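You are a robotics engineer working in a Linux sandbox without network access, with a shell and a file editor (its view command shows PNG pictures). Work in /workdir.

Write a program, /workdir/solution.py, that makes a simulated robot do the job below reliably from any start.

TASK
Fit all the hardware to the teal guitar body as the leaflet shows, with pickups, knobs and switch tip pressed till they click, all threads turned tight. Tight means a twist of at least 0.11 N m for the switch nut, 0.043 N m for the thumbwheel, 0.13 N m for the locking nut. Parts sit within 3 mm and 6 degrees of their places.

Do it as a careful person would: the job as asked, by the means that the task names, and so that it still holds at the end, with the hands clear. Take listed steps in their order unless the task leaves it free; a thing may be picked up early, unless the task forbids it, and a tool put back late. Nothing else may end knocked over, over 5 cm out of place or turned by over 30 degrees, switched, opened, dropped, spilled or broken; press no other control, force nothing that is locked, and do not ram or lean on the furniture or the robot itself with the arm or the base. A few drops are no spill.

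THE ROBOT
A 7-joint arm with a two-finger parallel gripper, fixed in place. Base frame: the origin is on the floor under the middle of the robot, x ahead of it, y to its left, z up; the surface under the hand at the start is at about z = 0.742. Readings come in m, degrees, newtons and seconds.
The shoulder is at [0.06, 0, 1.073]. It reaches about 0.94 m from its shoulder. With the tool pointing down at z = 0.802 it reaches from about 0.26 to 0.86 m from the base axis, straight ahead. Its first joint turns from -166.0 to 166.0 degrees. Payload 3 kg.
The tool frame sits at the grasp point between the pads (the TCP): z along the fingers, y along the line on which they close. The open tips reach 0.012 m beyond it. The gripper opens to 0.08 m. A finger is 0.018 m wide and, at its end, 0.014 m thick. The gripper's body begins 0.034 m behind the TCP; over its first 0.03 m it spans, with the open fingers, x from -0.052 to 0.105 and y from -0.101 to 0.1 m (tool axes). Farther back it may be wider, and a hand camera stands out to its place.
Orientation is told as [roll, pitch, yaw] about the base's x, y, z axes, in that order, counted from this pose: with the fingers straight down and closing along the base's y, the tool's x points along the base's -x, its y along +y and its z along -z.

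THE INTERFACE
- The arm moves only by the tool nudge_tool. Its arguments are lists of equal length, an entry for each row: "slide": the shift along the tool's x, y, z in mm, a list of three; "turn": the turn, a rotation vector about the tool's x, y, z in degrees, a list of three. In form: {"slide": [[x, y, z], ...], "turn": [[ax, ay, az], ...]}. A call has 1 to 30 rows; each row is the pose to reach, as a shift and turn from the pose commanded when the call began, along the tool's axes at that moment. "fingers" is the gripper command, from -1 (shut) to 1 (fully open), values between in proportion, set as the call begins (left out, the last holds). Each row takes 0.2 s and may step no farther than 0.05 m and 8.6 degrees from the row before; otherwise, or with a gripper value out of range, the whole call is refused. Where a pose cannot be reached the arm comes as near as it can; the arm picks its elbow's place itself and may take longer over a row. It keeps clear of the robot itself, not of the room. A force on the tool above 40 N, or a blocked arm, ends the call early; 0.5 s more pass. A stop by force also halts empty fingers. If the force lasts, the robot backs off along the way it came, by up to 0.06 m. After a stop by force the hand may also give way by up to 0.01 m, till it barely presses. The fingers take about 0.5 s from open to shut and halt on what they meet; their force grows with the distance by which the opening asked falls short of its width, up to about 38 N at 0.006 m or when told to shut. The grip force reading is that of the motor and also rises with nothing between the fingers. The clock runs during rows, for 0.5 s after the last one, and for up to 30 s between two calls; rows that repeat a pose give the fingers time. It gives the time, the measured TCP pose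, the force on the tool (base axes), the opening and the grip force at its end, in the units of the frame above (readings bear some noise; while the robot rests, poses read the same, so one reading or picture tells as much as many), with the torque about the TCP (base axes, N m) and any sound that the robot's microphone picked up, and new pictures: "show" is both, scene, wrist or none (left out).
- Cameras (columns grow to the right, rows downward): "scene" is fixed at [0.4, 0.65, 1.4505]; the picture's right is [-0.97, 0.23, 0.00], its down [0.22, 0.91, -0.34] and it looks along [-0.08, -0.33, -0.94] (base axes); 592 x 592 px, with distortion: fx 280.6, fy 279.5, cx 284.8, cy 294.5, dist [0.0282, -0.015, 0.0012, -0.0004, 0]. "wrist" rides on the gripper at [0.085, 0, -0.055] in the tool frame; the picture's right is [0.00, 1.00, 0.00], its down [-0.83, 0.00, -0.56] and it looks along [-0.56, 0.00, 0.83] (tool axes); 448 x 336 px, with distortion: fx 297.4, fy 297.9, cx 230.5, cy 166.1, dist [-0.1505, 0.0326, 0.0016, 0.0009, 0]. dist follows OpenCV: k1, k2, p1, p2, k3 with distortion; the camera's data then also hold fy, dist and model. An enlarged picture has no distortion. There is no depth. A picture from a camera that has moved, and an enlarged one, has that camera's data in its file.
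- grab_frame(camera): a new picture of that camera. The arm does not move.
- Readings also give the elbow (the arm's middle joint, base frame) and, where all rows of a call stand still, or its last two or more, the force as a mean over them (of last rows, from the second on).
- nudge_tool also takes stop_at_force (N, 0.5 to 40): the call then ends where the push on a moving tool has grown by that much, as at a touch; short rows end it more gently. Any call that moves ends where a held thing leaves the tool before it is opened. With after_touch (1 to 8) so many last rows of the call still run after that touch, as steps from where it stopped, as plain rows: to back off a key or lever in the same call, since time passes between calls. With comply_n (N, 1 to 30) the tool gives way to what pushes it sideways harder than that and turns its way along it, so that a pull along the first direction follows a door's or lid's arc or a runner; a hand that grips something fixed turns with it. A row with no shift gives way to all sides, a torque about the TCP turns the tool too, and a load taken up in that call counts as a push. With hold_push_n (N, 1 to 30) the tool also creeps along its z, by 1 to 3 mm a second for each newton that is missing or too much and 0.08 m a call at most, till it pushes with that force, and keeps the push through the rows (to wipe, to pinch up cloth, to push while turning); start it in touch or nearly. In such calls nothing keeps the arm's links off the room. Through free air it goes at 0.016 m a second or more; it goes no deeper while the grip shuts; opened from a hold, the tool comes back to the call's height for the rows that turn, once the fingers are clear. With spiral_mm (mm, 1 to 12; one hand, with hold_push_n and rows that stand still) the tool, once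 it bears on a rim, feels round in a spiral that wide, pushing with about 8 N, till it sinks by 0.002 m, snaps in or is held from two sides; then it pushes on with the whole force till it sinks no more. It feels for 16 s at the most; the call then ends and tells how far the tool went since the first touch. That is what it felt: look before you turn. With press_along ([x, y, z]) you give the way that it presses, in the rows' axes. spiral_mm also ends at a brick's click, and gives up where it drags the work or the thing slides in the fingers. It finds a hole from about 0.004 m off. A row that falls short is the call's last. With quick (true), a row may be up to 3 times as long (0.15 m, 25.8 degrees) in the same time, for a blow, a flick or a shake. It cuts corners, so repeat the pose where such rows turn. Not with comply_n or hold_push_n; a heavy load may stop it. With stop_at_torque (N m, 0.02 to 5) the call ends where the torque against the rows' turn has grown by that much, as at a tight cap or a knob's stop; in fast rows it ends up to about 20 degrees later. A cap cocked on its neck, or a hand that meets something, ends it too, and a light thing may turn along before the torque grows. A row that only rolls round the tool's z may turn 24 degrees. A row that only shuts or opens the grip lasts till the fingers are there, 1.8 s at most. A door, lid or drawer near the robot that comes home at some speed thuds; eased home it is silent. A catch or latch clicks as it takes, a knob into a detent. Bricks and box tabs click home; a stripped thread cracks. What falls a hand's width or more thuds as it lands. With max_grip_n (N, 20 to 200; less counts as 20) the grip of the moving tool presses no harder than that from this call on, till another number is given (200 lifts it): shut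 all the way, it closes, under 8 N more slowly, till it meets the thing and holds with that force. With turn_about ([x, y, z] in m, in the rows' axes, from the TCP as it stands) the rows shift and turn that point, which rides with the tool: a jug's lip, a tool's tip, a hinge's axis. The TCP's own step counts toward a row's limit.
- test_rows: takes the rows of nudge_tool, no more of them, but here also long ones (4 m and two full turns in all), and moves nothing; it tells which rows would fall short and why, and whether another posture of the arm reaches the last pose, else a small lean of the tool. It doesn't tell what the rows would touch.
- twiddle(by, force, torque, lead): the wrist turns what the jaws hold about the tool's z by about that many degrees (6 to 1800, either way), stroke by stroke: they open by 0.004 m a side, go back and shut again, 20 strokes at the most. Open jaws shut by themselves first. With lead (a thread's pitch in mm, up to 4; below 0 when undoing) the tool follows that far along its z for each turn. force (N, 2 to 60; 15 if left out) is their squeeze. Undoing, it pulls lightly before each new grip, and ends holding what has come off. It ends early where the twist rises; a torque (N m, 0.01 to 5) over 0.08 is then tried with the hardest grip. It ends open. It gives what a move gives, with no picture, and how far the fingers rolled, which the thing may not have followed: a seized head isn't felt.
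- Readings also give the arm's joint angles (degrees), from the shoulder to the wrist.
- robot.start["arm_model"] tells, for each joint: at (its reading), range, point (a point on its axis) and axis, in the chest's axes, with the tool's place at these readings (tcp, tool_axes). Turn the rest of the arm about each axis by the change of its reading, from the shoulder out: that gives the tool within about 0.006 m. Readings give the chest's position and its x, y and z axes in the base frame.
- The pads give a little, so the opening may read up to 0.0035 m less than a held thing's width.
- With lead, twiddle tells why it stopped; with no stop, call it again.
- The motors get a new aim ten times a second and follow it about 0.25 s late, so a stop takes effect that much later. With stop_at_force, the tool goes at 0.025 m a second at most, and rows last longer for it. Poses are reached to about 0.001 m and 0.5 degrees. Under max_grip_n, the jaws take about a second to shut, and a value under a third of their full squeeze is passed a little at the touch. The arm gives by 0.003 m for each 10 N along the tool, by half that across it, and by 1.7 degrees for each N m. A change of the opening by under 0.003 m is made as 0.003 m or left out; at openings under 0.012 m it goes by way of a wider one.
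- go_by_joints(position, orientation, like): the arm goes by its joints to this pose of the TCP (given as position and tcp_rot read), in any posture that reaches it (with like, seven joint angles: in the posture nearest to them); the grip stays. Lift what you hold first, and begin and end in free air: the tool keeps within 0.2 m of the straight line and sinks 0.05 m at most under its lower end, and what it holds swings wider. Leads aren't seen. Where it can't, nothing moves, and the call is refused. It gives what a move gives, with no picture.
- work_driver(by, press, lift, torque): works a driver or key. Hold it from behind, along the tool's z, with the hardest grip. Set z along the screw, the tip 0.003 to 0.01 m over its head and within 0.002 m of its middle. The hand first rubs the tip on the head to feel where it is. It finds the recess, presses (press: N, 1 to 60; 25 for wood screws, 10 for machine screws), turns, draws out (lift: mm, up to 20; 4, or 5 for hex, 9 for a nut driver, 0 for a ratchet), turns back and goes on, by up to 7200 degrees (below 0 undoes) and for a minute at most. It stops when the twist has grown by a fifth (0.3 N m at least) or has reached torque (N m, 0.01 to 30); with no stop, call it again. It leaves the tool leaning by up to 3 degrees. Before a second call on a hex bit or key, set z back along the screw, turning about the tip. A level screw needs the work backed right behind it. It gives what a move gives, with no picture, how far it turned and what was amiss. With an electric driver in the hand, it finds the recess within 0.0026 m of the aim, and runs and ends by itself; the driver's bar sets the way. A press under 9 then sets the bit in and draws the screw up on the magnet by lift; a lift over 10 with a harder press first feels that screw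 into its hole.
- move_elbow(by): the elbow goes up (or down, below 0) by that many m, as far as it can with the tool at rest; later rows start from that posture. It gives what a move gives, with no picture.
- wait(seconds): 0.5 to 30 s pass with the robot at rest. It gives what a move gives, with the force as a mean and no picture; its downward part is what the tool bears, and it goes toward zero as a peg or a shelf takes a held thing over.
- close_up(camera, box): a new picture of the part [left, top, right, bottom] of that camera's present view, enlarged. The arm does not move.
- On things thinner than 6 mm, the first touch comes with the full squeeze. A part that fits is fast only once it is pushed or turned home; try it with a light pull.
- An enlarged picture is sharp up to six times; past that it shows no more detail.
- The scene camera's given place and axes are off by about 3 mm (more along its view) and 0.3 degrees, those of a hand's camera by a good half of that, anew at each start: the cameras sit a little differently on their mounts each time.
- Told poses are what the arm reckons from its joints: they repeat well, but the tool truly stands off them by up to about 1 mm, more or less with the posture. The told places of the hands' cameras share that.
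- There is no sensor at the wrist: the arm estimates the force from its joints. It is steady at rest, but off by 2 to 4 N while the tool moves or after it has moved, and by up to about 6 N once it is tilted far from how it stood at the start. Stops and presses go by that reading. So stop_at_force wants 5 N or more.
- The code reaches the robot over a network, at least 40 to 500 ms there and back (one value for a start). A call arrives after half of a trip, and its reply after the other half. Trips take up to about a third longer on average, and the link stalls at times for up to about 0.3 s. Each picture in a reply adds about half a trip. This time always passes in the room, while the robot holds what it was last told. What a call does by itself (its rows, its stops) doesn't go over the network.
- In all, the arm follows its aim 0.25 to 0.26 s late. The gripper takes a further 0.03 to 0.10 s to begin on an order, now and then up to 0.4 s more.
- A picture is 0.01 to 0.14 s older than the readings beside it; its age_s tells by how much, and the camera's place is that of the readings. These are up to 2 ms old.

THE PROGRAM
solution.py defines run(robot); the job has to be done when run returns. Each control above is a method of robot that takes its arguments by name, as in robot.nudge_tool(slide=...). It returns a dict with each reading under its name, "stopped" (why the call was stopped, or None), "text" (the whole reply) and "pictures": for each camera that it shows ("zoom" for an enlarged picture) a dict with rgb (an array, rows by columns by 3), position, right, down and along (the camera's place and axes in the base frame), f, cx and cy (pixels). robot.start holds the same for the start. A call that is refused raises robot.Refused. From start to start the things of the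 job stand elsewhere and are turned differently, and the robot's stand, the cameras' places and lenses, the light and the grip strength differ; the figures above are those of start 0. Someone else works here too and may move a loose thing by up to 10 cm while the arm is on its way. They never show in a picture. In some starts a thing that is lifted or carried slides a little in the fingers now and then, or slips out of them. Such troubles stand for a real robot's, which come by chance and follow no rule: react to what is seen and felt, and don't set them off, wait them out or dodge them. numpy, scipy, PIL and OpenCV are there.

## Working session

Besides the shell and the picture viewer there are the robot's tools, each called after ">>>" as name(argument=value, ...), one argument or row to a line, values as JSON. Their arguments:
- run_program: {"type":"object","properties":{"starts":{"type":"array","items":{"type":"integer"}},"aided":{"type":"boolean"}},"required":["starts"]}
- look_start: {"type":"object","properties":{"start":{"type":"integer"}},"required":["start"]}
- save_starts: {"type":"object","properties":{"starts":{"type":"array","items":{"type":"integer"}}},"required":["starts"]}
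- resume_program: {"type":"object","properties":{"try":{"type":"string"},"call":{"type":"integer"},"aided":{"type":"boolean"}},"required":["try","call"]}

Start 0 reads:
time_s: 0.0
position: [0.2029, 0.3791, 1.0813]
tcp_rot: [-0.1, 0.0, 0.1]
ft_force: [0.0, 0.0, 0.0]
wrist_torque: [0.0, 0.0, 0.0]
grip_width: 0.0799
gripper_force: 0.0
joint angles: [69.0, -25.4, 0.3, 143.0, 0.1, 62.5, 69.2]
elbow: [0.038, -0.0571, 1.3942]
chest position: [-0.0001, -0.0, 1.073]
chest axes: [[1.0, 0.0, 0.0], [0.0, 1.0, 0.0], [0.0, 0.0, 1.0]]
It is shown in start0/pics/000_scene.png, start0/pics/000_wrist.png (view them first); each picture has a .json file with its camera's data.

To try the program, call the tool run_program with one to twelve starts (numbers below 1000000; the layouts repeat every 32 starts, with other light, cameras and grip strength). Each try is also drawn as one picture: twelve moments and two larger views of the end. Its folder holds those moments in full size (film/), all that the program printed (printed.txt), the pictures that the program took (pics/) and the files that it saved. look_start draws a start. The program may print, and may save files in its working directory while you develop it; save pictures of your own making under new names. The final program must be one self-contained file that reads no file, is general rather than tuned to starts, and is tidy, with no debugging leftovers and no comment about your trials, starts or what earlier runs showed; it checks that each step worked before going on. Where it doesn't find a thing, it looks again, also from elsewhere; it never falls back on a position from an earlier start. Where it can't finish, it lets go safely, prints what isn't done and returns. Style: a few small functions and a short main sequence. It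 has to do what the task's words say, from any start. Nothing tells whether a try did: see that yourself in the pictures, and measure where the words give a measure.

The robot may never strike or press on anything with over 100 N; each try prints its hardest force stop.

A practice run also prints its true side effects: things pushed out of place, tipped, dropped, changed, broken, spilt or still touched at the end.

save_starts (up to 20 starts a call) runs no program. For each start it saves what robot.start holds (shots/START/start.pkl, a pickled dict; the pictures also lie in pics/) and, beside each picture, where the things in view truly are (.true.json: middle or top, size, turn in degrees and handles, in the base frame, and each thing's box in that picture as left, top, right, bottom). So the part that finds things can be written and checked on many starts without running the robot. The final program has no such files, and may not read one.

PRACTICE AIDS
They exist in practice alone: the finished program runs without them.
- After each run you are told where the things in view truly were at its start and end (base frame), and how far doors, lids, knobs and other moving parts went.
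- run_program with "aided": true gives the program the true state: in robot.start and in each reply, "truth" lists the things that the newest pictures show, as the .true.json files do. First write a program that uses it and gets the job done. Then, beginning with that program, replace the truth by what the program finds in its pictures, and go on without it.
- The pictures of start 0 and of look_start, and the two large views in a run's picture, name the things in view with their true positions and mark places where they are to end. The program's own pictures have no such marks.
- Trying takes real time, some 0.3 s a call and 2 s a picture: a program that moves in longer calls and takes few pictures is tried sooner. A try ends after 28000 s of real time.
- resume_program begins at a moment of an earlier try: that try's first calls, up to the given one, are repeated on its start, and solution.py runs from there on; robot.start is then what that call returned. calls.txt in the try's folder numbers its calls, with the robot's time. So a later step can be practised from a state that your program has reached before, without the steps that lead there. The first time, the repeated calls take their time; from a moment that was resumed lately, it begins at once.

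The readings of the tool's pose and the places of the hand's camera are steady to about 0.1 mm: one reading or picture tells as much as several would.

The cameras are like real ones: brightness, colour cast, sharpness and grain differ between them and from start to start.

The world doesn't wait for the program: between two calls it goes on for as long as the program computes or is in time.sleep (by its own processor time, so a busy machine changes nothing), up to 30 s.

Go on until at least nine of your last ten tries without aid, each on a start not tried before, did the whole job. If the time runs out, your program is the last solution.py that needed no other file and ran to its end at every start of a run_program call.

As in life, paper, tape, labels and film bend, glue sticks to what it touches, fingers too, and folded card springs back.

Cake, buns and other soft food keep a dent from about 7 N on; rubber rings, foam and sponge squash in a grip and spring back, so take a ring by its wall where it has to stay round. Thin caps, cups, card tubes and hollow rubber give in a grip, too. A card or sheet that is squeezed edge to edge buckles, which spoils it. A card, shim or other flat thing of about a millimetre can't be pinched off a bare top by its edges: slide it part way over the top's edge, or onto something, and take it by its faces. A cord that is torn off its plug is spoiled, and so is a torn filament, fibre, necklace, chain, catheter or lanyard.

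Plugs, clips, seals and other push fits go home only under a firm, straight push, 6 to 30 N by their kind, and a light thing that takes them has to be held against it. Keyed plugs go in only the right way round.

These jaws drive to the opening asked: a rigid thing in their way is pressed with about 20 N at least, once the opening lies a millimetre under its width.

```bash
cd /workdir; ls -laR . | head -50; nproc; free -g; python3 -V; pip list 2>/dev/null
```

```text
.:
total 16
drwxr-xr-x  4 agent agent 4096 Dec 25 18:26 .
drwxr-xr-x 22 root  root  4096 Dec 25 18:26 ..
drwxr-xr-x  2 agent agent 4096 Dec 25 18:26 pics
drwxr-xr-x  3 agent agent 4096 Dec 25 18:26 start0

./pics:
total 8
drwxr-xr-x 2 agent agent 4096 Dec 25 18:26 .
drwxr-xr-x 4 agent agent 4096 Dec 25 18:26 ..

./start0:
total 12
drwxr-xr-x 3 agent agent 4096 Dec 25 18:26 .
drwxr-xr-x 4 agent agent 4096 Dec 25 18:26 ..
drwxr-xr-x 2 agent agent 4096 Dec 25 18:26 pics

./start0/pics:
total 760
drwxr-xr-x 2 agent agent   4096 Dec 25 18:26 .
drwxr-xr-x 3 agent agent   4096 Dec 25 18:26 ..
-rw-r--r-- 1 agent agent    271 Jan  1  1970 000_scene.json
-rw-r--r-- 1 agent agent 529810 Jan  1  1970 000_scene.png
-rw-r--r-- 1 agent agent    275 Jan  1  1970 000_wrist.json
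-rw-r--r-- 1 agent agent 229180 Jan  1  1970 000_wrist.png
2
               total        used        free      shared  buff/cache   available
Mem:               3           0           3           0           0           3
Swap:              0           0           0
Python 3.13.15
```

View /workdir/start0/pics/000_scene.png

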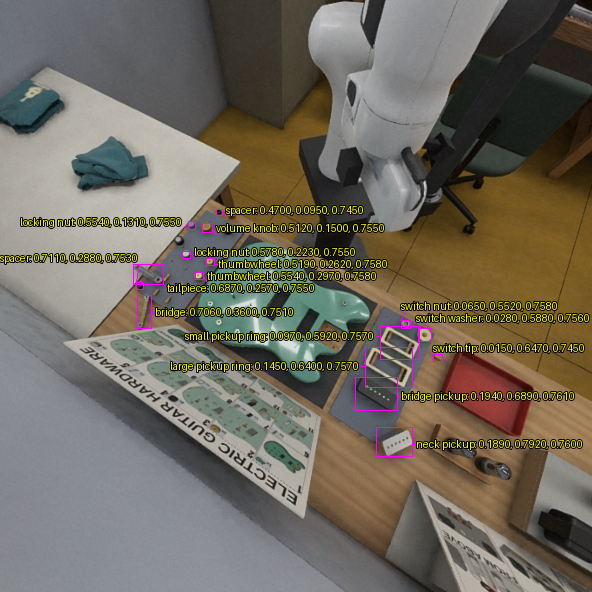

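View /workdir/start0/pics/000_wrist.png

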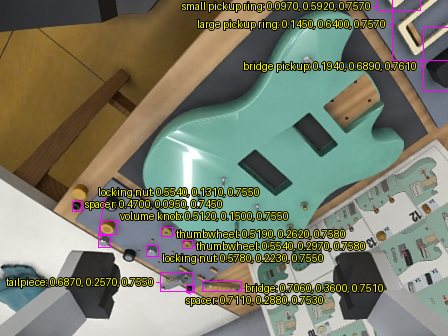

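>>> save_starts(
  starts=[0,1,2,3,4,5,6,7,8,9,10,11,12,13,14,15],
)

```text
shots/0: start.pkl, pics/000_scene.true.json, pics/000_wrist.true.json
shots/1: start.pkl, pics/000_scene.true.json, pics/000_wrist.true.json
shots/2: start.pkl, pics/000_scene.true.json, pics/000_wrist.true.json
shots/3: start.pkl, pics/000_scene.true.json, pics/000_wrist.true.json
shots/4: start.pkl, pics/000_scene.true.json, pics/000_wrist.true.json
shots/5: start.pkl, pics/000_scene.true.json, pics/000_wrist.true.json
shots/6: start.pkl, pics/000_scene.true.json, pics/000_wrist.true.json
shots/7: start.pkl, pics/000_scene.true.json, pics/000_wrist.true.json
shots/8: start.pkl, pics/000_scene.true.json, pics/000_wrist.true.json
shots/9: start.pkl, pics/000_scene.true.json, pics/000_wrist.true.json
shots/10: start.pkl, pics/000_scene.true.json, pics/000_wrist.true.json
shots/11: start.pkl, pics/000_scene.true.json, pics/000_wrist.true.json
shots/12: start.pkl, pics/000_scene.true.json, pics/000_wrist.true.json
shots/13: start.pkl, pics/000_scene.true.json, pics/000_wrist.true.json
shots/14: start.pkl, pics/000_scene.true.json, pics/000_wrist.true.json
shots/15: start.pkl, pics/000_scene.true.json, pics/000_wrist.true.json
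```

```bash
cd /workdir; cat start0/pics/*.json; python3 -c "
import numpy, scipy, cv2, PIL; print(numpy.__version__, scipy.__version__, cv2.__version__, PIL.__version__)
import pkgutil; print([m.name for m in pkgutil.iter_modules() if 'site-packages' in str(m.module_finder.path)])"; which gcc g++ cc
```

```text
{"position": [0.4, 0.65, 1.4505], "right": [-0.9727, 0.2322, 0.0], "down": [0.2182, 0.9142, -0.3416], "along": [-0.0793, -0.3323, -0.9398], "f": 280.6, "cx": 284.8, "cy": 294.5, "fy": 279.5, "dist": [0.0282, -0.015, 0.0012, -0.0004, 0], "model": "radial", "age_s": 0.079}{"position": [0.1183, 0.3783, 1.1374], "right": [-0.0019, 1.0, -0.0033], "down": [0.8273, 0.0034, 0.5617], "along": [0.5618, -0.0018, -0.8273], "f": 297.4, "cx": 230.5, "cy": 166.1, "fy": 297.9, "dist": [-0.1505, 0.0326, 0.0016, 0.0009, 0], "model": "radial", "age_s": 0.026}2.3.5 1.16.1 4.12.0 12.3.0
['OpenGL', 'PIL', 'absl', 'etils', 'fsspec', 'glfw', 'importlib_resources', 'mujoco', 'numpy', 'scipy', 'typing_extensions', 'zipp']which: no gcc in (/usr/local/sbin:/usr/local/bin:/usr/sbin:/usr/bin:/sbin:/bin)
which: no g++ in (/usr/local/sbin:/usr/local/bin:/usr/sbin:/usr/bin:/sbin:/bin)
which: no cc in (/usr/local/sbin:/usr/local/bin:/usr/sbin:/usr/bin:/sbin:/bin)
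```

```bash
cd /workdir; ls -R shots/0; cat shots/0/pics/000_scene.true.json; echo; python3 -c "
import pickle
d=pickle.load(open('shots/0/start.pkl','rb'))
for k,v in d.items():
    if k=='pictures':
        for c,p in v.items(): print(c,{a:(b.shape if a=='rgb' else b) for a,b in p.items()})
    else: print(k,v)
"
```

```text
shots/0:
pics
start.pkl

shots/0/pics:
000_scene.json
000_scene.png
000_scene.true.json
000_wrist.json
000_wrist.png
000_wrist.true.json
{"time_s": 0.0, "things": [{"name": "small pickup ring", "centre": [0.097, 0.592, 0.757], "size": [0.044, 0.084, 0.005], "yaw": 45.0, "tilt": 0, "foot_top_z": [0.755, 0.76], "box": [380, 326, 419, 359]}, {"name": "large pickup ring", "centre": [0.145, 0.64, 0.757], "size": [0.049, 0.101, 0.005], "yaw": 45.0, "tilt": 0, "foot_top_z": [0.755, 0.76], "box": [365, 347, 412, 387]}, {"name": "switch washer", "centre": [0.028, 0.588, 0.756], "size": [0.033, 0.033, 0.002], "yaw": -45.0, "tilt": 0, "foot_top_z": [0.755, 0.757], "box": [418, 328, 431, 341]}, {"name": "bridge", "centre": [0.706, 0.36, 0.751], "size": [0.013, 0.088, 0.013], "yaw": -19.0, "tilt": 6, "foot_top_z": [0.74, 0.762], "box": [137, 295, 151, 328]}, {"name": "tailpiece", "centre": [0.687, 0.257, 0.755], "size": [0.018, 0.102, 0.015], "yaw": -135.0, "tilt": 9, "foot_top_z": [0.74, 0.771], "box": [133, 264, 163, 284]}, {"name": "spacer", "centre": [0.47, 0.095, 0.745], "size": [0.015, 0.015, 0.01], "yaw": 143.0, "tilt": 0, "foot_top_z": [0.74, 0.75], "box": [216, 209, 222, 215]}, {"name": "spacer", "centre": [0.711, 0.288, 0.753], "size": [0.015, 0.015, 0.01], "yaw": 55.0, "tilt": 0, "foot_top_z": [0.748, 0.758], "box": [136, 282, 143, 289]}, {"name": "neck pickup", "centre": [0.189, 0.792, 0.76], "size": [0.03, 0.068, 0.026], "yaw": 95.0, "tilt": 14,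 "foot_top_z": [0.739, 0.78], "box": [376, 427, 412, 456]}, {"name": "bridge pickup", "centre": [0.194, 0.689, 0.761], "size": [0.035, 0.085, 0.026], "yaw": 45.0, "tilt": 0, "foot_top_z": [0.748, 0.774], "box": [355, 377, 397, 410]}, {"name": "switch nut", "centre": [0.065, 0.552, 0.758], "size": [0.019, 0.019, 0.007], "yaw": -45.0, "tilt": 0, "foot_top_z": [0.755, 0.762], "box": [401, 320, 410, 328]}, {"name": "switch tip", "centre": [0.015, 0.647, 0.745], "size": [0.01, 0.01, 0.017], "yaw": 134.0, "tilt": 90, "foot_top_z": [0.74, 0.75], "box": [433, 354, 442, 361]}, {"name": "thumbwheel", "centre": [0.554, 0.297, 0.758], "size": [0.019, 0.019, 0.006], "yaw": -45.0, "tilt": 0, "foot_top_z": [0.755, 0.761], "box": [195, 272, 203, 279]}, {"name": "locking nut", "centre": [0.578, 0.223, 0.755], "size": [0.018, 0.018, 0.014], "yaw": -2.0, "tilt": 0, "foot_top_z": [0.748, 0.762], "box": [182, 251, 190, 258]}, {"name": "thumbwheel", "centre": [0.519, 0.262, 0.758], "size": [0.019, 0.019, 0.006], "yaw": -45.0, "tilt": 0, "foot_top_z": [0.755, 0.761], "box": [206, 258, 214, 265]}, {"name": "locking nut", "centre": [0.554, 0.131, 0.755], "size": [0.018, 0.018, 0.014], "yaw": 61.0, "tilt": 0, "foot_top_z": [0.748, 0.762], "box": [188, 221, 195, 229]}, {"name": "volume knob", "centre": [0.512, 0.15, 0.755], "size": [0.025, 0.025, 0.014], "yaw": 38.0, "tilt": 0, "foot_top_z": [0.748, 0.762], "box": [202, 223, 212, 232]}]}
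stopped None
text time_s: 0.0
position: [0.2029, 0.3791, 1.0813]
tcp_rot: [-0.1, 0.0, 0.1]
ft_force: [0.0, 0.0, 0.0]
wrist_torque: [0.0, 0.0, 0.0]
grip_width: 0.0799
gripper_force: 0.0
joint angles: [69.0, -25.4, 0.3, 143.0, 0.1, 62.5, 69.2]
elbow: [0.038, -0.0571, 1.3942]
chest position: [-0.0001, -0.0, 1.073]
chest axes: [[1.0, 0.0, 0.0], [0.0, 1.0, 0.0], [0.0, 0.0, 1.0]]
time_s 0.0
position [0.2029, 0.3791, 1.0813]
tcp_rot [-0.1, 0.0, 0.1]
ft_force [0.0, 0.0, 0.0]
wrist_torque [0.0, 0.0, 0.0]
grip_width 0.0799
gripper_force 0.0
joint angles [69.0, -25.4, 0.3, 143.0, 0.1, 62.5, 69.2]
elbow [0.038, -0.0571, 1.3942]
chest position [-0.0001, -0.0, 1.073]
chest axes [[1.0, 0.0, 0.0], [0.0, 1.0, 0.0], [0.0, 0.0, 1.0]]
scene {'position': array([0.4   , 0.65  , 1.4505]), 'right': array([-0.9727,  0.2322,  0.    ]), 'down': array([ 0.2182,  0.9142, -0.3416]), 'along': array([-0.0793, -0.3323, -0.9398]), 'f': 280.6, 'cx': 284.8, 'cy': 294.5, 'fy': 279.5, 'dist': array([ 0.0282, -0.015 ,  0.0012, -0.0004,  0.    ]), 'model': 'radial', 'age_s': 0.079, 'rgb': (592, 592, 3)}
wrist {'position': array([0.1183, 0.3783, 1.1374]), 'right': array([-0.0019,  1.    , -0.0033]), 'down': array([0.8273, 0.0034, 0.5617]), 'along': array([ 0.5618, -0.0018, -0.8273]), 'f': 297.4, 'cx': 230.5, 'cy': 166.1, 'fy': 297.9, 'dist': array([-0.1505,  0.0326,  0.0016,  0.0009,  0.    ]), 'model': 'radial', 'age_s': 0.026, 'rgb': (336, 448, 3)}
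arm_model {'at': [68.99, -25.37, 0.35, 143.04, 0.14, 62.48, 69.18], 'range': [[-164.0, 164.0], [-99.0, 99.0], [-164.0, 164.0], [6.0, 174.0], [-164.0, 164.0], [-33.0, 179.0], [-209.0, 119.0]], 'point': [[0.06, 0.0, 0.0], [0.06, 0.0, 0.0], [0.0115, -0.1264, 0.2855], [0.0377, -0.0566, 0.3209], [0.1717, 0.2973, 0.2156], [0.1717, 0.2973, 0.2156], [0.2028, 0.3793, 0.1084]], 'axis': [[0.0, 0.0, 1.0], [-0.9335, 0.3585, 0.0], [-0.1536, -0.4, 0.9036], [-0.9355, 0.3534, -0.0026], [0.3141, 0.8281, -0.4644], [-0.9351, 0.3545, -0.0004], [-0.0006, -0.0025, -1.0]], 'slides': [False, False, False, False, False, False, False], 'tcp': [0.2028, 0.379, 0.0084], 'tool_axes': [[-1.0, -0.001, 0.0006], [-0.001, 1.0, -0.0025], [-0.0006, -0.0025, -1.0]]}
```

```bash
cd /workdir; cat shots/0/pics/000_wrist.true.json | head -c 600; mkdir -p v; python3 -c "
import cv2, numpy as np
ims=[cv2.imread(f'shots/{i}/pics/000_scene.png') for i in range(16)]
for k in range(0,16,4):
    cv2.imwrite(f'v/m{k}.png', np.vstack([np.hstack(ims[k:k+2]),np.hstack(ims[k+2:k+4])]))
"
```

```text
{"time_s": 0.0, "things": [{"name": "small pickup ring", "centre": [0.097, 0.592, 0.757], "size": [0.044, 0.084, 0.005], "yaw": 45.0, "tilt": 0, "foot_top_z": [0.755, 0.76], "box": [377, -16, 420, 10]}, {"name": "large pickup ring", "centre": [0.145, 0.64, 0.757], "size": [0.049, 0.101, 0.005], "yaw": 45.0, "tilt": 0, "foot_top_z": [0.755, 0.76], "box": [392, -14, 470, 60]}, {"name": "switch washer", "centre": [0.028, 0.588, 0.756], "size": [0.033, 0.033, 0.002], "yaw": -45.0, "tilt": 0, "foot_top_z": [0.755, 0.757]}, {"name": "bridge", "centre": [0.706, 0.36, 0.751], "size": [0.013, 0.088, 0.
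```

View /workdir/v/m0.png

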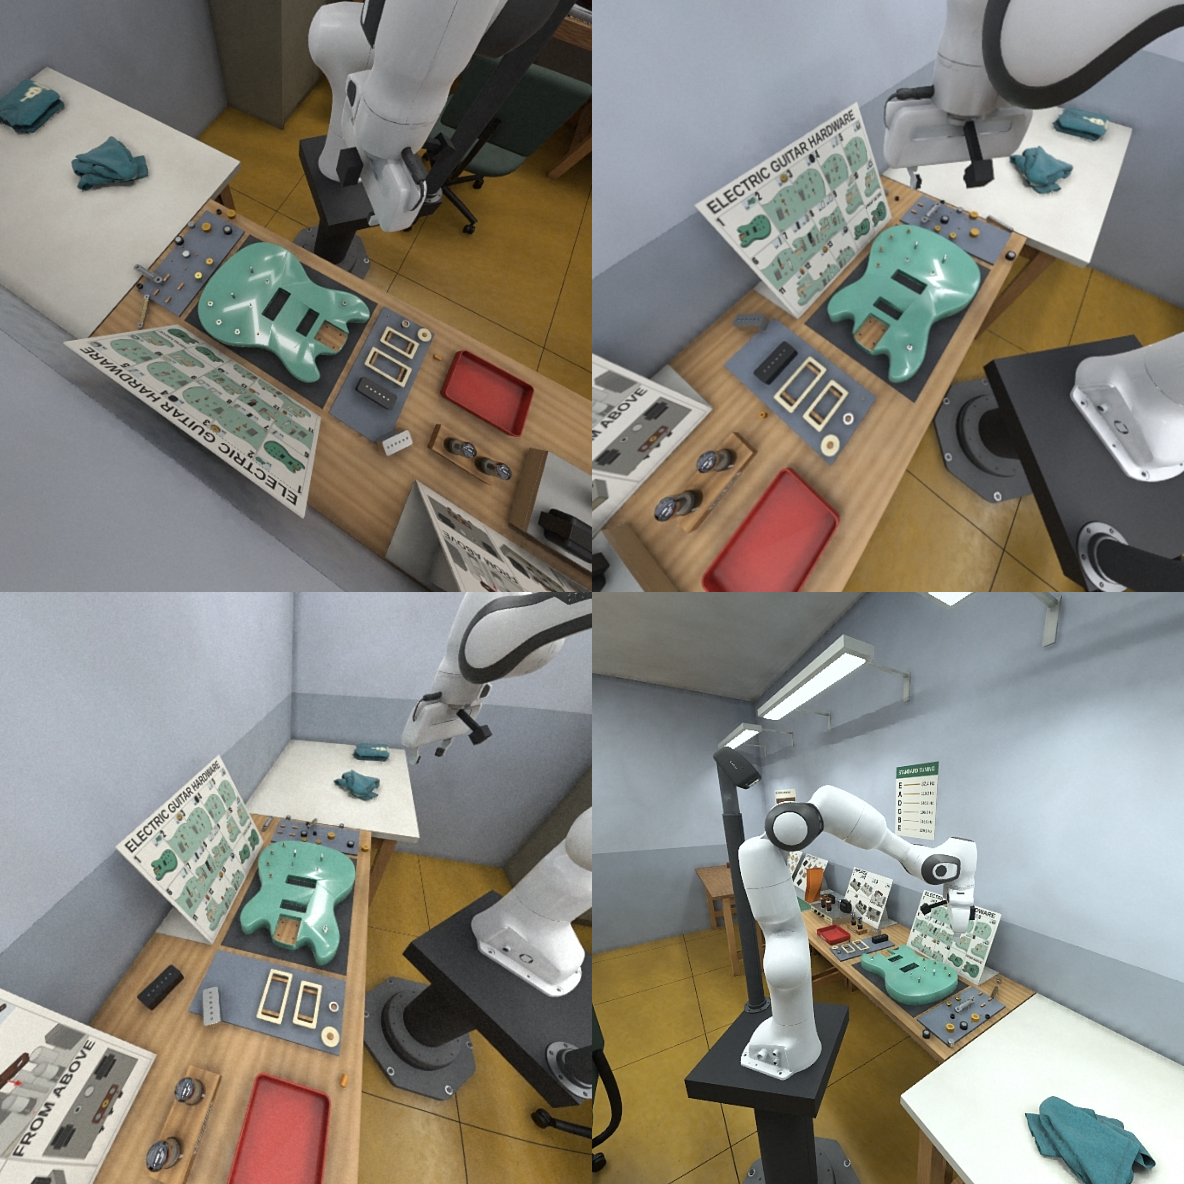

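View /workdir/v/m4.png

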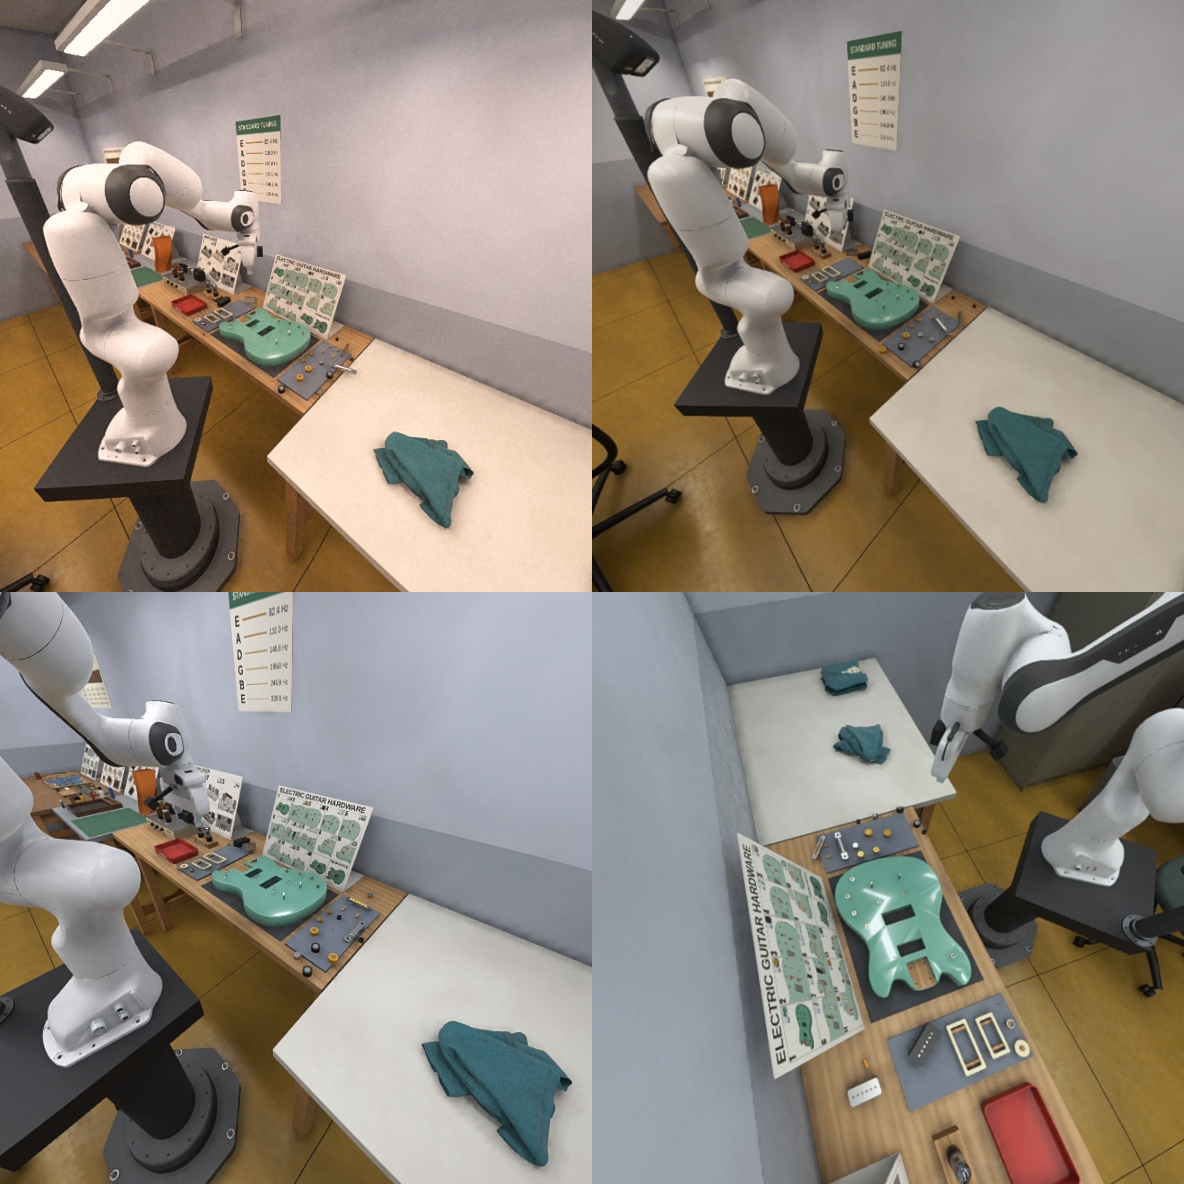

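>>> save_starts(
  starts=[16,17,18,19,20,21,22,23,24,25,26,27,28,29,30,31],
)

```text
shots/16: start.pkl, pics/000_scene.true.json, pics/000_wrist.true.json
shots/17: start.pkl, pics/000_scene.true.json, pics/000_wrist.true.json
shots/18: start.pkl, pics/000_scene.true.json, pics/000_wrist.true.json
shots/19: start.pkl, pics/000_scene.true.json, pics/000_wrist.true.json
shots/20: start.pkl, pics/000_scene.true.json, pics/000_wrist.true.json
shots/21: start.pkl, pics/000_scene.true.json, pics/000_wrist.true.json
shots/22: start.pkl, pics/000_scene.true.json, pics/000_wrist.true.json
shots/23: start.pkl, pics/000_scene.true.json, pics/000_wrist.true.json
shots/24: start.pkl, pics/000_scene.true.json, pics/000_wrist.true.json
shots/25: start.pkl, pics/000_scene.true.json, pics/000_wrist.true.json
shots/26: start.pkl, pics/000_scene.true.json, pics/000_wrist.true.json
shots/27: start.pkl, pics/000_scene.true.json, pics/000_wrist.true.json
shots/28: start.pkl, pics/000_scene.true.json, pics/000_wrist.true.json
shots/29: start.pkl, pics/000_scene.true.json, pics/000_wrist.true.json
shots/30: start.pkl, pics/000_scene.true.json, pics/000_wrist.true.json
shots/31: start.pkl, pics/000_scene.true.json, pics/000_wrist.true.json
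```

```bash
cd /workdir; python3 -c "
import json,pickle
for i in range(4):
    d=pickle.load(open(f'shots/{i}/start.pkl','rb'))
    print('START',i,d['position'],d['tcp_rot'],d['chest position'],d['joint angles'], d['pictures']['wrist']['position'],d['pictures']['wrist']['along'],d['pictures']['wrist']['f'])
    for t in json.load(open(f'shots/{i}/pics/000_scene.true.json'))['things']:
        print('  ',t['name'],t['centre'],t['size'],t['yaw'],t['tilt'],t['foot_top_z'], {k:v for k,v in t.items() if k not in ('name','centre','size','yaw','tilt','foot_top_z','box')})
"
```

```text
START 0 [0.2029, 0.3791, 1.0813] [-0.1, 0.0, 0.1] [-0.0001, -0.0, 1.073] [69.0, -25.4, 0.3, 143.0, 0.1, 62.5, 69.2] [0.1183 0.3783 1.1374] [ 0.5618 -0.0018 -0.8273] 297.4
   small pickup ring [0.097, 0.592, 0.757] [0.044, 0.084, 0.005] 45.0 0 [0.755, 0.76] {}
   large pickup ring [0.145, 0.64, 0.757] [0.049, 0.101, 0.005] 45.0 0 [0.755, 0.76] {}
   switch washer [0.028, 0.588, 0.756] [0.033, 0.033, 0.002] -45.0 0 [0.755, 0.757] {}
   bridge [0.706, 0.36, 0.751] [0.013, 0.088, 0.013] -19.0 6 [0.74, 0.762] {}
   tailpiece [0.687, 0.257, 0.755] [0.018, 0.102, 0.015] -135.0 9 [0.74, 0.771] {}
   spacer [0.47, 0.095, 0.745] [0.015, 0.015, 0.01] 143.0 0 [0.74, 0.75] {}
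   spacer [0.711, 0.288, 0.753] [0.015, 0.015, 0.01] 55.0 0 [0.748, 0.758] {}
   neck pickup [0.189, 0.792, 0.76] [0.03, 0.068, 0.026] 95.0 14 [0.739, 0.78] {}
   bridge pickup [0.194, 0.689, 0.761] [0.035, 0.085, 0.026] 45.0 0 [0.748, 0.774] {}
   switch nut [0.065, 0.552, 0.758] [0.019, 0.019, 0.007] -45.0 0 [0.755, 0.762] {}
   switch tip [0.015, 0.647, 0.745] [0.01, 0.01, 0.017] 134.0 90 [0.74, 0.75] {}
   thumbwheel [0.554, 0.297, 0.758] [0.019, 0.019, 0.006] -45.0 0 [0.755, 0.761] {}
   locking nut [0.578, 0.223, 0.755] [0.018, 0.018, 0.014] -2.0 0 [0.748, 0.762] {}
   thumbwheel [0.519, 0.262, 0.758] [0.019, 0.019, 0.006] -45.0 0 [0.755, 0.761] {}
   locking nut [0.554, 0.131, 0.755] [0.018, 0.018, 0.014] 61.0 0 [0.748, 0.762] {}
   volume knob [0.512, 0.15, 0.755] [0.025, 0.025, 0.014] 38.0 0 [0.748, 0.762] {}
START 1 [0.409, 0.3224, 1.0296] [0.0, 0.0, 0.0] [0.0, 0.0001, 1.0731] [42.6, -9.5, 0.1, 136.0, 0.0, 53.5, 42.8] [0.3243 0.3228 1.0854] [ 5.613e-01  1.000e-04 -8.276e-01] 297.4
   small pickup ring [0.133, 0.583, 0.757] [0.044, 0.084, 0.005] 44.0 0 [0.755, 0.76] {}
   large pickup ring [0.182, 0.63, 0.757] [0.049, 0.101, 0.005] 44.0 0 [0.755, 0.76] {}
   switch washer [0.064, 0.581, 0.756] [0.033, 0.033, 0.002] -46.0 0 [0.755, 0.757] {}
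   bridge [0.552, 0.026, 0.746] [0.013, 0.088, 0.013] -157.0 90 [0.74, 0.753] {}
   tailpiece [0.622, 0.226, 0.762] [0.018, 0.102, 0.015] 45.0 0 [0.755, 0.77] {}
   spacer [0.72, 0.31, 0.745] [0.015, 0.015, 0.01] 83.0 0 [0.74, 0.75] {}
   spacer [0.677, 0.169, 0.745] [0.015, 0.015, 0.01] -117.0 0 [0.74, 0.75] {}
   neck pickup [0.338, 0.739, 0.758] [0.03, 0.068, 0.026] -13.0 8 [0.74, 0.776] {}
   bridge pickup [0.232, 0.679, 0.761] [0.035, 0.085, 0.026] 44.0 0 [0.748, 0.774] {}
   switch nut [0.1, 0.543, 0.758] [0.019, 0.019, 0.007] -46.0 0 [0.755, 0.762] {}
   switch tip [0.137, 0.704, 0.748] [0.01, 0.01, 0.017] 156.0 180 [0.74, 0.757] {}
   thumbwheel [0.554, 0.226, 0.758] [0.019, 0.019, 0.006] -45.0 0 [0.755, 0.761] {}
   locking nut [0.753, 0.341, 0.747] [0.018, 0.018, 0.014] 138.0 0 [0.74, 0.754] {}
   thumbwheel [0.519, 0.191, 0.758] [0.019, 0.019, 0.006] -45.0 0 [0.755, 0.761] {}
   locking nut [0.621, 0.133, 0.755] [0.018, 0.018, 0.014] -128.0 0 [0.748, 0.762] {}
   volume knob [0.52, 0.125, 0.755] [0.025, 0.025, 0.014] 114.0 0 [0.748, 0.762] {}
START 2 [0.4323, 0.0149, 1.0582] [0.0, 0.1, 0.0] [0.0001, 0.0001, 1.0731] [1.0, -30.4, 1.2, 150.6, 0.7, 59.9, 1.7] [0.3477 0.0143 1.1142] [ 5.613e-01  5.000e-04 -8.276e-01] 297.4
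   small pickup ring [0.168, 0.521, 0.757] [0.044, 0.084, 0.005] 45.0 0 [0.755, 0.76] {}
   large pickup ring [0.216, 0.569, 0.757] [0.049, 0.101, 0.005] 45.0 0 [0.755, 0.76] {}
   switch washer [0.099, 0.518, 0.756] [0.033, 0.033, 0.002] -45.0 0 [0.755, 0.757] {}
   bridge [0.698, 0.14, 0.756] [0.013, 0.088, 0.013] -144.0 11 [0.741, 0.771] {}
   tailpiece [0.795, 0.281, 0.747] [0.018, 0.102, 0.015] -138.0 0 [0.74, 0.755] {}
   spacer [0.641, 0.169, 0.753] [0.015, 0.015, 0.01] 102.0 0 [0.748, 0.758] {}
   spacer [0.705, 0.156, 0.753] [0.015, 0.015, 0.01] -100.0 0 [0.748, 0.758] {}
   neck pickup [0.257, 0.689, 0.761] [0.03, 0.068, 0.026] 74.0 0 [0.748, 0.774] {}
   bridge pickup [0.355, 0.767, 0.753] [0.035, 0.085, 0.026] 25.0 0 [0.74, 0.766] {}
   switch nut [0.136, 0.481, 0.758] [0.019, 0.019, 0.007] -45.0 0 [0.755, 0.762] {}
   switch tip [0.035, 0.535, 0.745] [0.01, 0.01, 0.017] -63.0 90 [0.74, 0.75] {}
   thumbwheel [0.625, 0.226, 0.758] [0.019, 0.019, 0.006] -45.0 0 [0.755, 0.761] {}
   locking nut [0.633, 0.052, 0.749] [0.018, 0.018, 0.014] 50.0 87 [0.737, 0.761] {}
   thumbwheel [0.59, 0.191, 0.758] [0.019, 0.019, 0.006] -45.0 0 [0.755, 0.761] {}
   locking nut [0.783, 0.196, 0.748] [0.018, 0.018, 0.014] 46.0 90 [0.737, 0.76] {}
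   volume knob [0.489, 0.065, 0.747] [0.025, 0.025, 0.014] -145.0 0 [0.74, 0.754] {}
START 3 [0.5114, 0.2027, 1.0681] [0.0, 0.0, 0.0] [-0.0, -0.0001, 1.073] [24.1, -8.7, 0.1, 129.1, 0.0, 59.7, 24.1] [0.4268 0.2031 1.124 ] [ 0.5617 -0.0018 -0.8273] 297.4
   small pickup ring [0.063, 0.6, 0.757] [0.044, 0.084, 0.005] 40.0 0 [0.755, 0.76] {}
   large pickup ring [0.116, 0.644, 0.757] [0.049, 0.101, 0.005] 40.0 0 [0.755, 0.76] {}
   bridge [0.697, 0.366, 0.751] [0.013, 0.088, 0.013] 156.0 6 [0.74, 0.762] {}
   tailpiece [0.575, 0.265, 0.759] [0.018, 0.102, 0.015] 135.0 25 [0.748, 0.769] {}
   spacer [0.526, 0.204, 0.753] [0.015, 0.015, 0.01] -78.0 0 [0.748, 0.758] {}
   spacer [0.642, 0.221, 0.753] [0.015, 0.015, 0.01] 111.0 0 [0.748, 0.758] {}
   neck pickup [0.167, 0.795, 0.759] [0.03, 0.068, 0.026] -121.0 10 [0.74, 0.778] {}
   bridge pickup [0.205, 0.721, 0.761] [0.035, 0.085, 0.026] -52.0 0 [0.748, 0.774] {}
   thumbwheel [0.554, 0.297, 0.758] [0.019, 0.019, 0.006] -45.0 0 [0.755, 0.761] {}
   locking nut [0.733, 0.447, 0.747] [0.018, 0.018, 0.014] 36.0 0 [0.74, 0.754] {}
   thumbwheel [0.519, 0.262, 0.758] [0.019, 0.019, 0.006] -45.0 0 [0.755, 0.761] {}
   locking nut [0.511, 0.088, 0.755] [0.018, 0.018, 0.014] 112.0 0 [0.748, 0.762] {}
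   volume knob [0.599, 0.204, 0.755] [0.025, 0.025, 0.014] 73.0 0 [0.748, 0.762] {}
   tone knob [0.438, 0.117, 0.747] [0.025, 0.025, 0.014] -149.0 0 [0.74, 0.754] {}
   volume knob [0.513, 0.145, 0.755] [0.025, 0.025, 0.014] -138.0 0 [0.748, 0.762] {}
   tone knob [0.557, 0.163, 0.755] [0.025, 0.025, 0.014] 123.0 0 [0.748, 0.762] {}
```

```bash
cd /workdir; python3 -c "
import json,pickle,collections
by=collections.defaultdict(list)
for i in range(32):
    d=pickle.load(open(f'shots/{i}/start.pkl','rb'))
    th={}
    for cam in ('scene','wrist'):
        for t in json.load(open(f'shots/{i}/pics/000_{cam}.true.json'))['things']:
            th[(t['name'],tuple(t['centre']))]=t
    print('START',i,d['position'],d['tcp_rot'],d['pictures']['scene']['position'],d['pictures']['scene']['f'],d['pictures']['scene']['rgb'].shape,d['pictures']['wrist']['f'],d['pictures']['wrist']['rgb'].shape,len(th))
    for t in th.values(): by[t['name']].append((i,t['yaw'],t['tilt'],t['foot_top_z'][0]))
for n,l in by.items():
    print(n,len(l),' '.join(f'{i}:{ti}' for i,y,ti,z in l))
"
```

```text
START 0 [0.2029, 0.3791, 1.0813] [-0.1, 0.0, 0.1] [0.4    0.65   1.4505] 280.6 (592, 592, 3) 297.4 (336, 448, 3) 16
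START 1 [0.409, 0.3224, 1.0296] [0.0, 0.0, 0.0] [0.05   0.5    1.2905] 247.7 (592, 592, 3) 297.4 (336, 448, 3) 16
START 2 [0.4323, 0.0149, 1.0582] [0.0, 0.1, 0.0] [0.05  0.65  1.291] 251.0 (592, 592, 3) 297.4 (336, 448, 3) 16
START 3 [0.5114, 0.2027, 1.0681] [0.0, 0.0, 0.0] [ 0.4   -0.65   1.451] 290.3 (592, 592, 3) 297.4 (336, 448, 3) 16
START 4 [0.3167, 0.4617, 1.0794] [0.0, 0.0, 0.0] [ 0.4   -0.5    1.451] 253.5 (592, 592, 3) 297.4 (336, 448, 3) 16
START 5 [0.2366, 0.4556, 1.0278] [0.0, 0.0, 0.0] [ 0.4   -0.5    1.451] 252.1 (592, 592, 3) 297.4 (336, 448, 3) 16
START 6 [0.4096, 0.2302, 1.0105] [0.0, 0.0, 0.1] [ 0.05  -0.5    1.291] 256.3 (592, 592, 3) 297.4 (336, 448, 3) 16
START 7 [0.4744, 0.1024, 0.9982] [0.0, 0.0, 0.0] [0.4    0.65   1.4505] 262.2 (592, 592, 3) 297.4 (336, 448, 3) 16
START 8 [0.1036, 0.4428, 1.0352] [0.1, 0.0, 0.0] [ 0.4    -0.65    1.4505] 300.5 (592, 592, 3) 297.4 (336, 448, 3) 16
START 9 [0.3879, 0.134, 1.089] [0.0, 0.0, -0.1] [ 0.4    -0.5     1.2905] 315.6 (592, 592, 3) 297.4 (336, 448, 3) 16
START 10 [0.1643, 0.3694, 1.0043] [0.0, 0.0, 0.1] [0.4    0.5    1.4505] 279.4 (592, 592, 3) 297.4 (336, 448, 3) 16
START 11 [0.1582, 0.4935, 1.0685] [0.0, 0.0, 0.0] [ 0.4   -0.5    1.451] 260.6 (592, 592, 3) 297.4 (336, 448, 3) 16
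START 12 [0.0351, 0.4957, 0.9939] [0.0, 0.0, 0.0] [ 0.4   -0.5    1.451] 256.9 (592, 592, 3) 297.4 (336, 448, 3) 16
START 13 [0.5076, 0.2149, 1.0402] [0.0, 0.0, 0.0] [ 0.4   -0.65   1.451] 298.9 (592, 592, 3) 297.4 (336, 448, 3) 16
START 14 [0.1876, 0.4054, 1.0515] [0.0, 0.0, 0.0] [ 0.4   -0.5    1.451] 267.4 (592, 592, 3) 297.4 (336, 448, 3) 16
START 15 [0.0393, 0.4673, 1.072] [0.0, 0.0, 0.0] [ 0.4    -0.5     1.4505] 268.3 (592, 592, 3) 297.4 (336, 448, 3) 16
START 16 [0.3617, 0.1335, 1.0666] [-0.1, 0.1, 0.0] [0.05   0.5    1.4505] 259.0 (592, 592, 3) 297.4 (336, 448, 3) 16
START 17 [0.4392, 0.313, 1.0321] [0.0, 0.0, 0.0] [ 0.4   -0.5    1.451] 275.3 (592, 592, 3) 297.4 (336, 448, 3) 16
START 18 [0.0107, 0.4291, 1.021] [0.1, -0.1, 0.0] [ 0.4    -0.5     1.2905] 306.3 (592, 592, 3) 297.4 (336, 448, 3) 16
START 19 [0.3958, 0.2473, 1.0953] [0.0, 0.1, -0.2] [0.05   0.5    1.4505] 265.1 (592, 592, 3) 297.4 (336, 448, 3) 16
START 20 [0.3212, 0.4584, 1.0884] [0.0, 0.0, 0.0] [ 0.4   -0.5    1.451] 276.4 (592, 592, 3) 297.4 (336, 448, 3) 16
START 21 [0.427, 0.2932, 1.069] [0.0, -0.1, 0.0] [ 0.22  -0.5    1.451] 267.6 (592, 592, 3) 297.4 (336, 448, 3) 16
START 22 [0.052, 0.4724, 1.0903] [0.0, 0.0, 0.0] [ 0.4   -0.65   1.451] 278.5 (592, 592, 3) 297.4 (336, 448, 3) 16
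START 23 [0.1717, 0.4957, 1.0704] [-0.1, 0.0, -0.1] [ 0.4    -0.65    1.4505] 251.6 (592, 592, 3) 297.4 (336, 448, 3) 16
START 24 [0.4699, 0.2383, 1.0291] [0.0, 0.0, 0.0] [ 0.4    -0.5     1.4505] 260.8 (592, 592, 3) 297.4 (336, 448, 3) 16
START 25 [0.2856, 0.4798, 1.0042] [0.0, 0.0, 0.0] [ 0.22   -0.65    1.2905] 294.1 (592, 592, 3) 297.4 (336, 448, 3) 16
START 26 [0.3486, 0.3374, 1.0696] [0.0, 0.0, 0.0] [0.05   0.65   1.2905] 252.0 (592, 592, 3) 297.4 (336, 448, 3) 16
START 27 [0.3776, 0.0095, 1.1025] [0.0, 0.0, 0.0] [0.4    0.65   1.4505] 247.3 (592, 592, 3) 297.4 (336, 448, 3) 16
START 28 [0.475, 0.1243, 0.9991] [-0.1, 0.1, 0.0] [0.05   0.65   1.2905] 248.5 (592, 592, 3) 297.4 (336, 448, 3) 16
START 29 [0.4691, 0.1242, 1.0356] [0.0, 0.0, -0.1] [0.22   0.65   1.4505] 260.5 (592, 592, 3) 297.4 (336, 448, 3) 16
START 30 [0.1262, 0.5256, 1.053] [0.1, 0.0, 0.0] [ 0.4   -0.5    1.451] 268.7 (592, 592, 3) 297.4 (336, 448, 3) 16
START 31 [0.0365, 0.4076, 1.0085] [0.1, 0.1, 0.0] [ 0.4   -0.65   1.451] 255.9 (592, 592, 3) 297.4 (336, 448, 3) 16
small pickup ring 32 0:0 1:0 2:0 3:0 4:0 5:0 6:0 7:0 8:0 9:0 10:0 11:0 12:0 13:0 14:0 15:0 16:0 17:0 18:0 19:0 20:0 21:0 22:0 23:0 24:0 25:0 26:0 27:0 28:0 29:0 30:0 31:0
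large pickup ring 32 0:0 1:0 2:0 3:0 4:0 5:0 6:0 7:0 8:0 9:0 10:0 11:0 12:0 13:0 14:0 15:0 16:0 17:0 18:0 19:0 20:0 21:0 22:0 23:0 24:0 25:0 26:0 27:0 28:0 29:0 30:0 31:0
switch washer 24 0:0 1:0 2:0 6:0 7:0 8:0 9:0 10:0 12:0 15:0 16:0 17:0 18:0 19:0 20:0 21:0 22:0 25:0 26:0 27:0 28:0 29:0 30:0 31:0
bridge 32 0:6 1:90 2:11 3:6 4:0 5:8 6:0 7:0 8:0 9:0 10:19 11:8 12:90 13:7 14:0 15:0 16:0 17:0 18:0 19:0 20:9 21:0 22:0 23:5 24:10 25:0 26:0 27:7 28:0 29:6 30:90 31:0
tailpiece 32 0:9 1:0 2:0 3:25 4:7 5:9 6:18 7:0 8:0 9:0 10:0 11:0 12:0 13:5 14:24 15:0 16:0 17:24 18:0 19:0 20:9 21:0 22:0 23:0 24:0 25:0 26:15 27:0 28:0 29:0 30:7 31:0
spacer 52 0:0 0:0 1:0 1:0 2:0 2:0 3:0 3:0 4:90 4:0 5:0 6:0 7:0 7:0 8:0 9:0 9:0 10:0 10:0 11:0 11:0 13:0 13:0 14:0 14:0 15:90 16:0 16:0 17:0 18:0 18:0 19:0 19:0 20:0 20:0 21:0 21:0 22:0 22:0 23:0 24:0 24:0 25:0 25:0 26:0 26:0 27:0 27:0 28:43 28:0 29:0 29:0
neck pickup 32 0:14 1:8 2:0 3:10 4:19 5:0 6:13 7:0 8:13 9:0 10:0 11:0 12:0 13:0 14:0 15:0 16:7 17:0 18:0 19:9 20:0 21:0 22:0 23:0 24:0 25:0 26:0 27:0 28:0 29:0 30:7 31:0
bridge pickup 32 0:0 1:0 2:0 3:0 4:0 5:0 6:8 7:0 8:0 9:0 10:0 11:0 12:0 13:0 14:0 15:0 16:7 17:0 18:7 19:0 20:0 21:0 22:0 23:0 24:0 25:0 26:0 27:7 28:6 29:0 30:0 31:17
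switch nut 21 0:0 1:0 2:0 6:0 7:0 8:0 10:0 12:0 15:0 16:0 18:0 19:0 21:0 22:0 23:0 25:0 26:0 27:0 28:0 29:0 31:0
switch tip 23 0:90 1:180 2:90 5:90 6:90 7:90 8:90 10:90 11:90 12:90 14:90 15:90 16:90 18:90 19:90 21:90 22:90 23:90 25:90 26:90 27:90 28:90 29:90
thumbwheel 59 0:0 0:0 1:0 1:0 2:0 2:0 3:0 3:0 4:0 4:0 5:0 6:0 6:0 7:0 7:0 8:0 8:0 9:0 9:0 10:0 10:0 11:0 11:0 12:0 12:0 13:0 13:0 14:0 14:0 15:0 15:0 16:0 16:0 17:0 17:0 18:0 18:0 19:0 19:0 20:0 20:0 21:0 21:0 22:0 22:0 24:0 24:0 25:0 25:0 26:0 26:0 27:0 27:0 28:0 28:0 29:0 29:0 31:0 31:0
locking nut 63 0:0 0:0 1:0 1:0 2:87 2:90 3:0 3:0 4:0 4:0 5:0 5:0 6:0 6:0 7:0 7:87 8:0 8:0 9:0 9:0 10:0 11:0 11:35 12:0 12:0 13:0 13:0 14:0 14:31 15:0 15:0 16:0 16:0 17:0 17:0 18:0 18:0 19:0 19:0 20:0 20:28 21:0 21:0 22:0 22:0 23:0 23:0 24:0 24:87 25:0 25:0 26:0 26:87 27:130 27:0 28:0 28:0 29:31 29:0 30:0 30:0 31:0 31:0
volume knob 46 0:0 1:0 2:0 3:0 3:0 4:0 4:0 5:0 5:0 6:0 7:0 8:0 9:0 9:0 10:0 11:0 11:0 12:0 12:0 13:0 13:0 14:90 14:35 15:34 16:0 17:0 17:0 18:0 19:0 20:0 20:0 21:0 22:0 23:85 23:0 24:0 24:35 25:0 26:0 27:0 28:0 29:0 30:0 30:0 31:0 31:31
tone knob 27 3:0 3:0 4:0 4:0 5:0 5:31 6:0 8:30 9:0 10:0 11:0 12:0 13:0 13:29 14:0 15:0 17:0 17:0 20:0 23:31 23:0 24:0 24:0 30:0 30:37 31:0 31:0
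guitar body 2 5:0 30:0
parts board 2 23:0 30:0
leaflet 1 30:0
```

>>> look_start(
  start=1,
)

```text
time_s: 0.0
position: [0.409, 0.3224, 1.0296]
tcp_rot: [0.0, 0.0, 0.0]
ft_force: [0.0, 0.0, 0.0]
wrist_torque: [0.0, 0.0, 0.0]
grip_width: 0.0799
gripper_force: 0.0
joint angles: [42.6, -9.5, 0.1, 136.0, 0.0, 53.5, 42.8]
elbow: [0.0809, 0.02, 1.3978]
chest position: [0.0, 0.0001, 1.0731]
chest axes: [[1.0, 0.0, 0.0], [0.0, 1.0, 0.0], [0.0, 0.0, 1.0]]
pictures: runs/003_start1/pics/000_scene.png, runs/003_start1/pics/000_wrist.png
```

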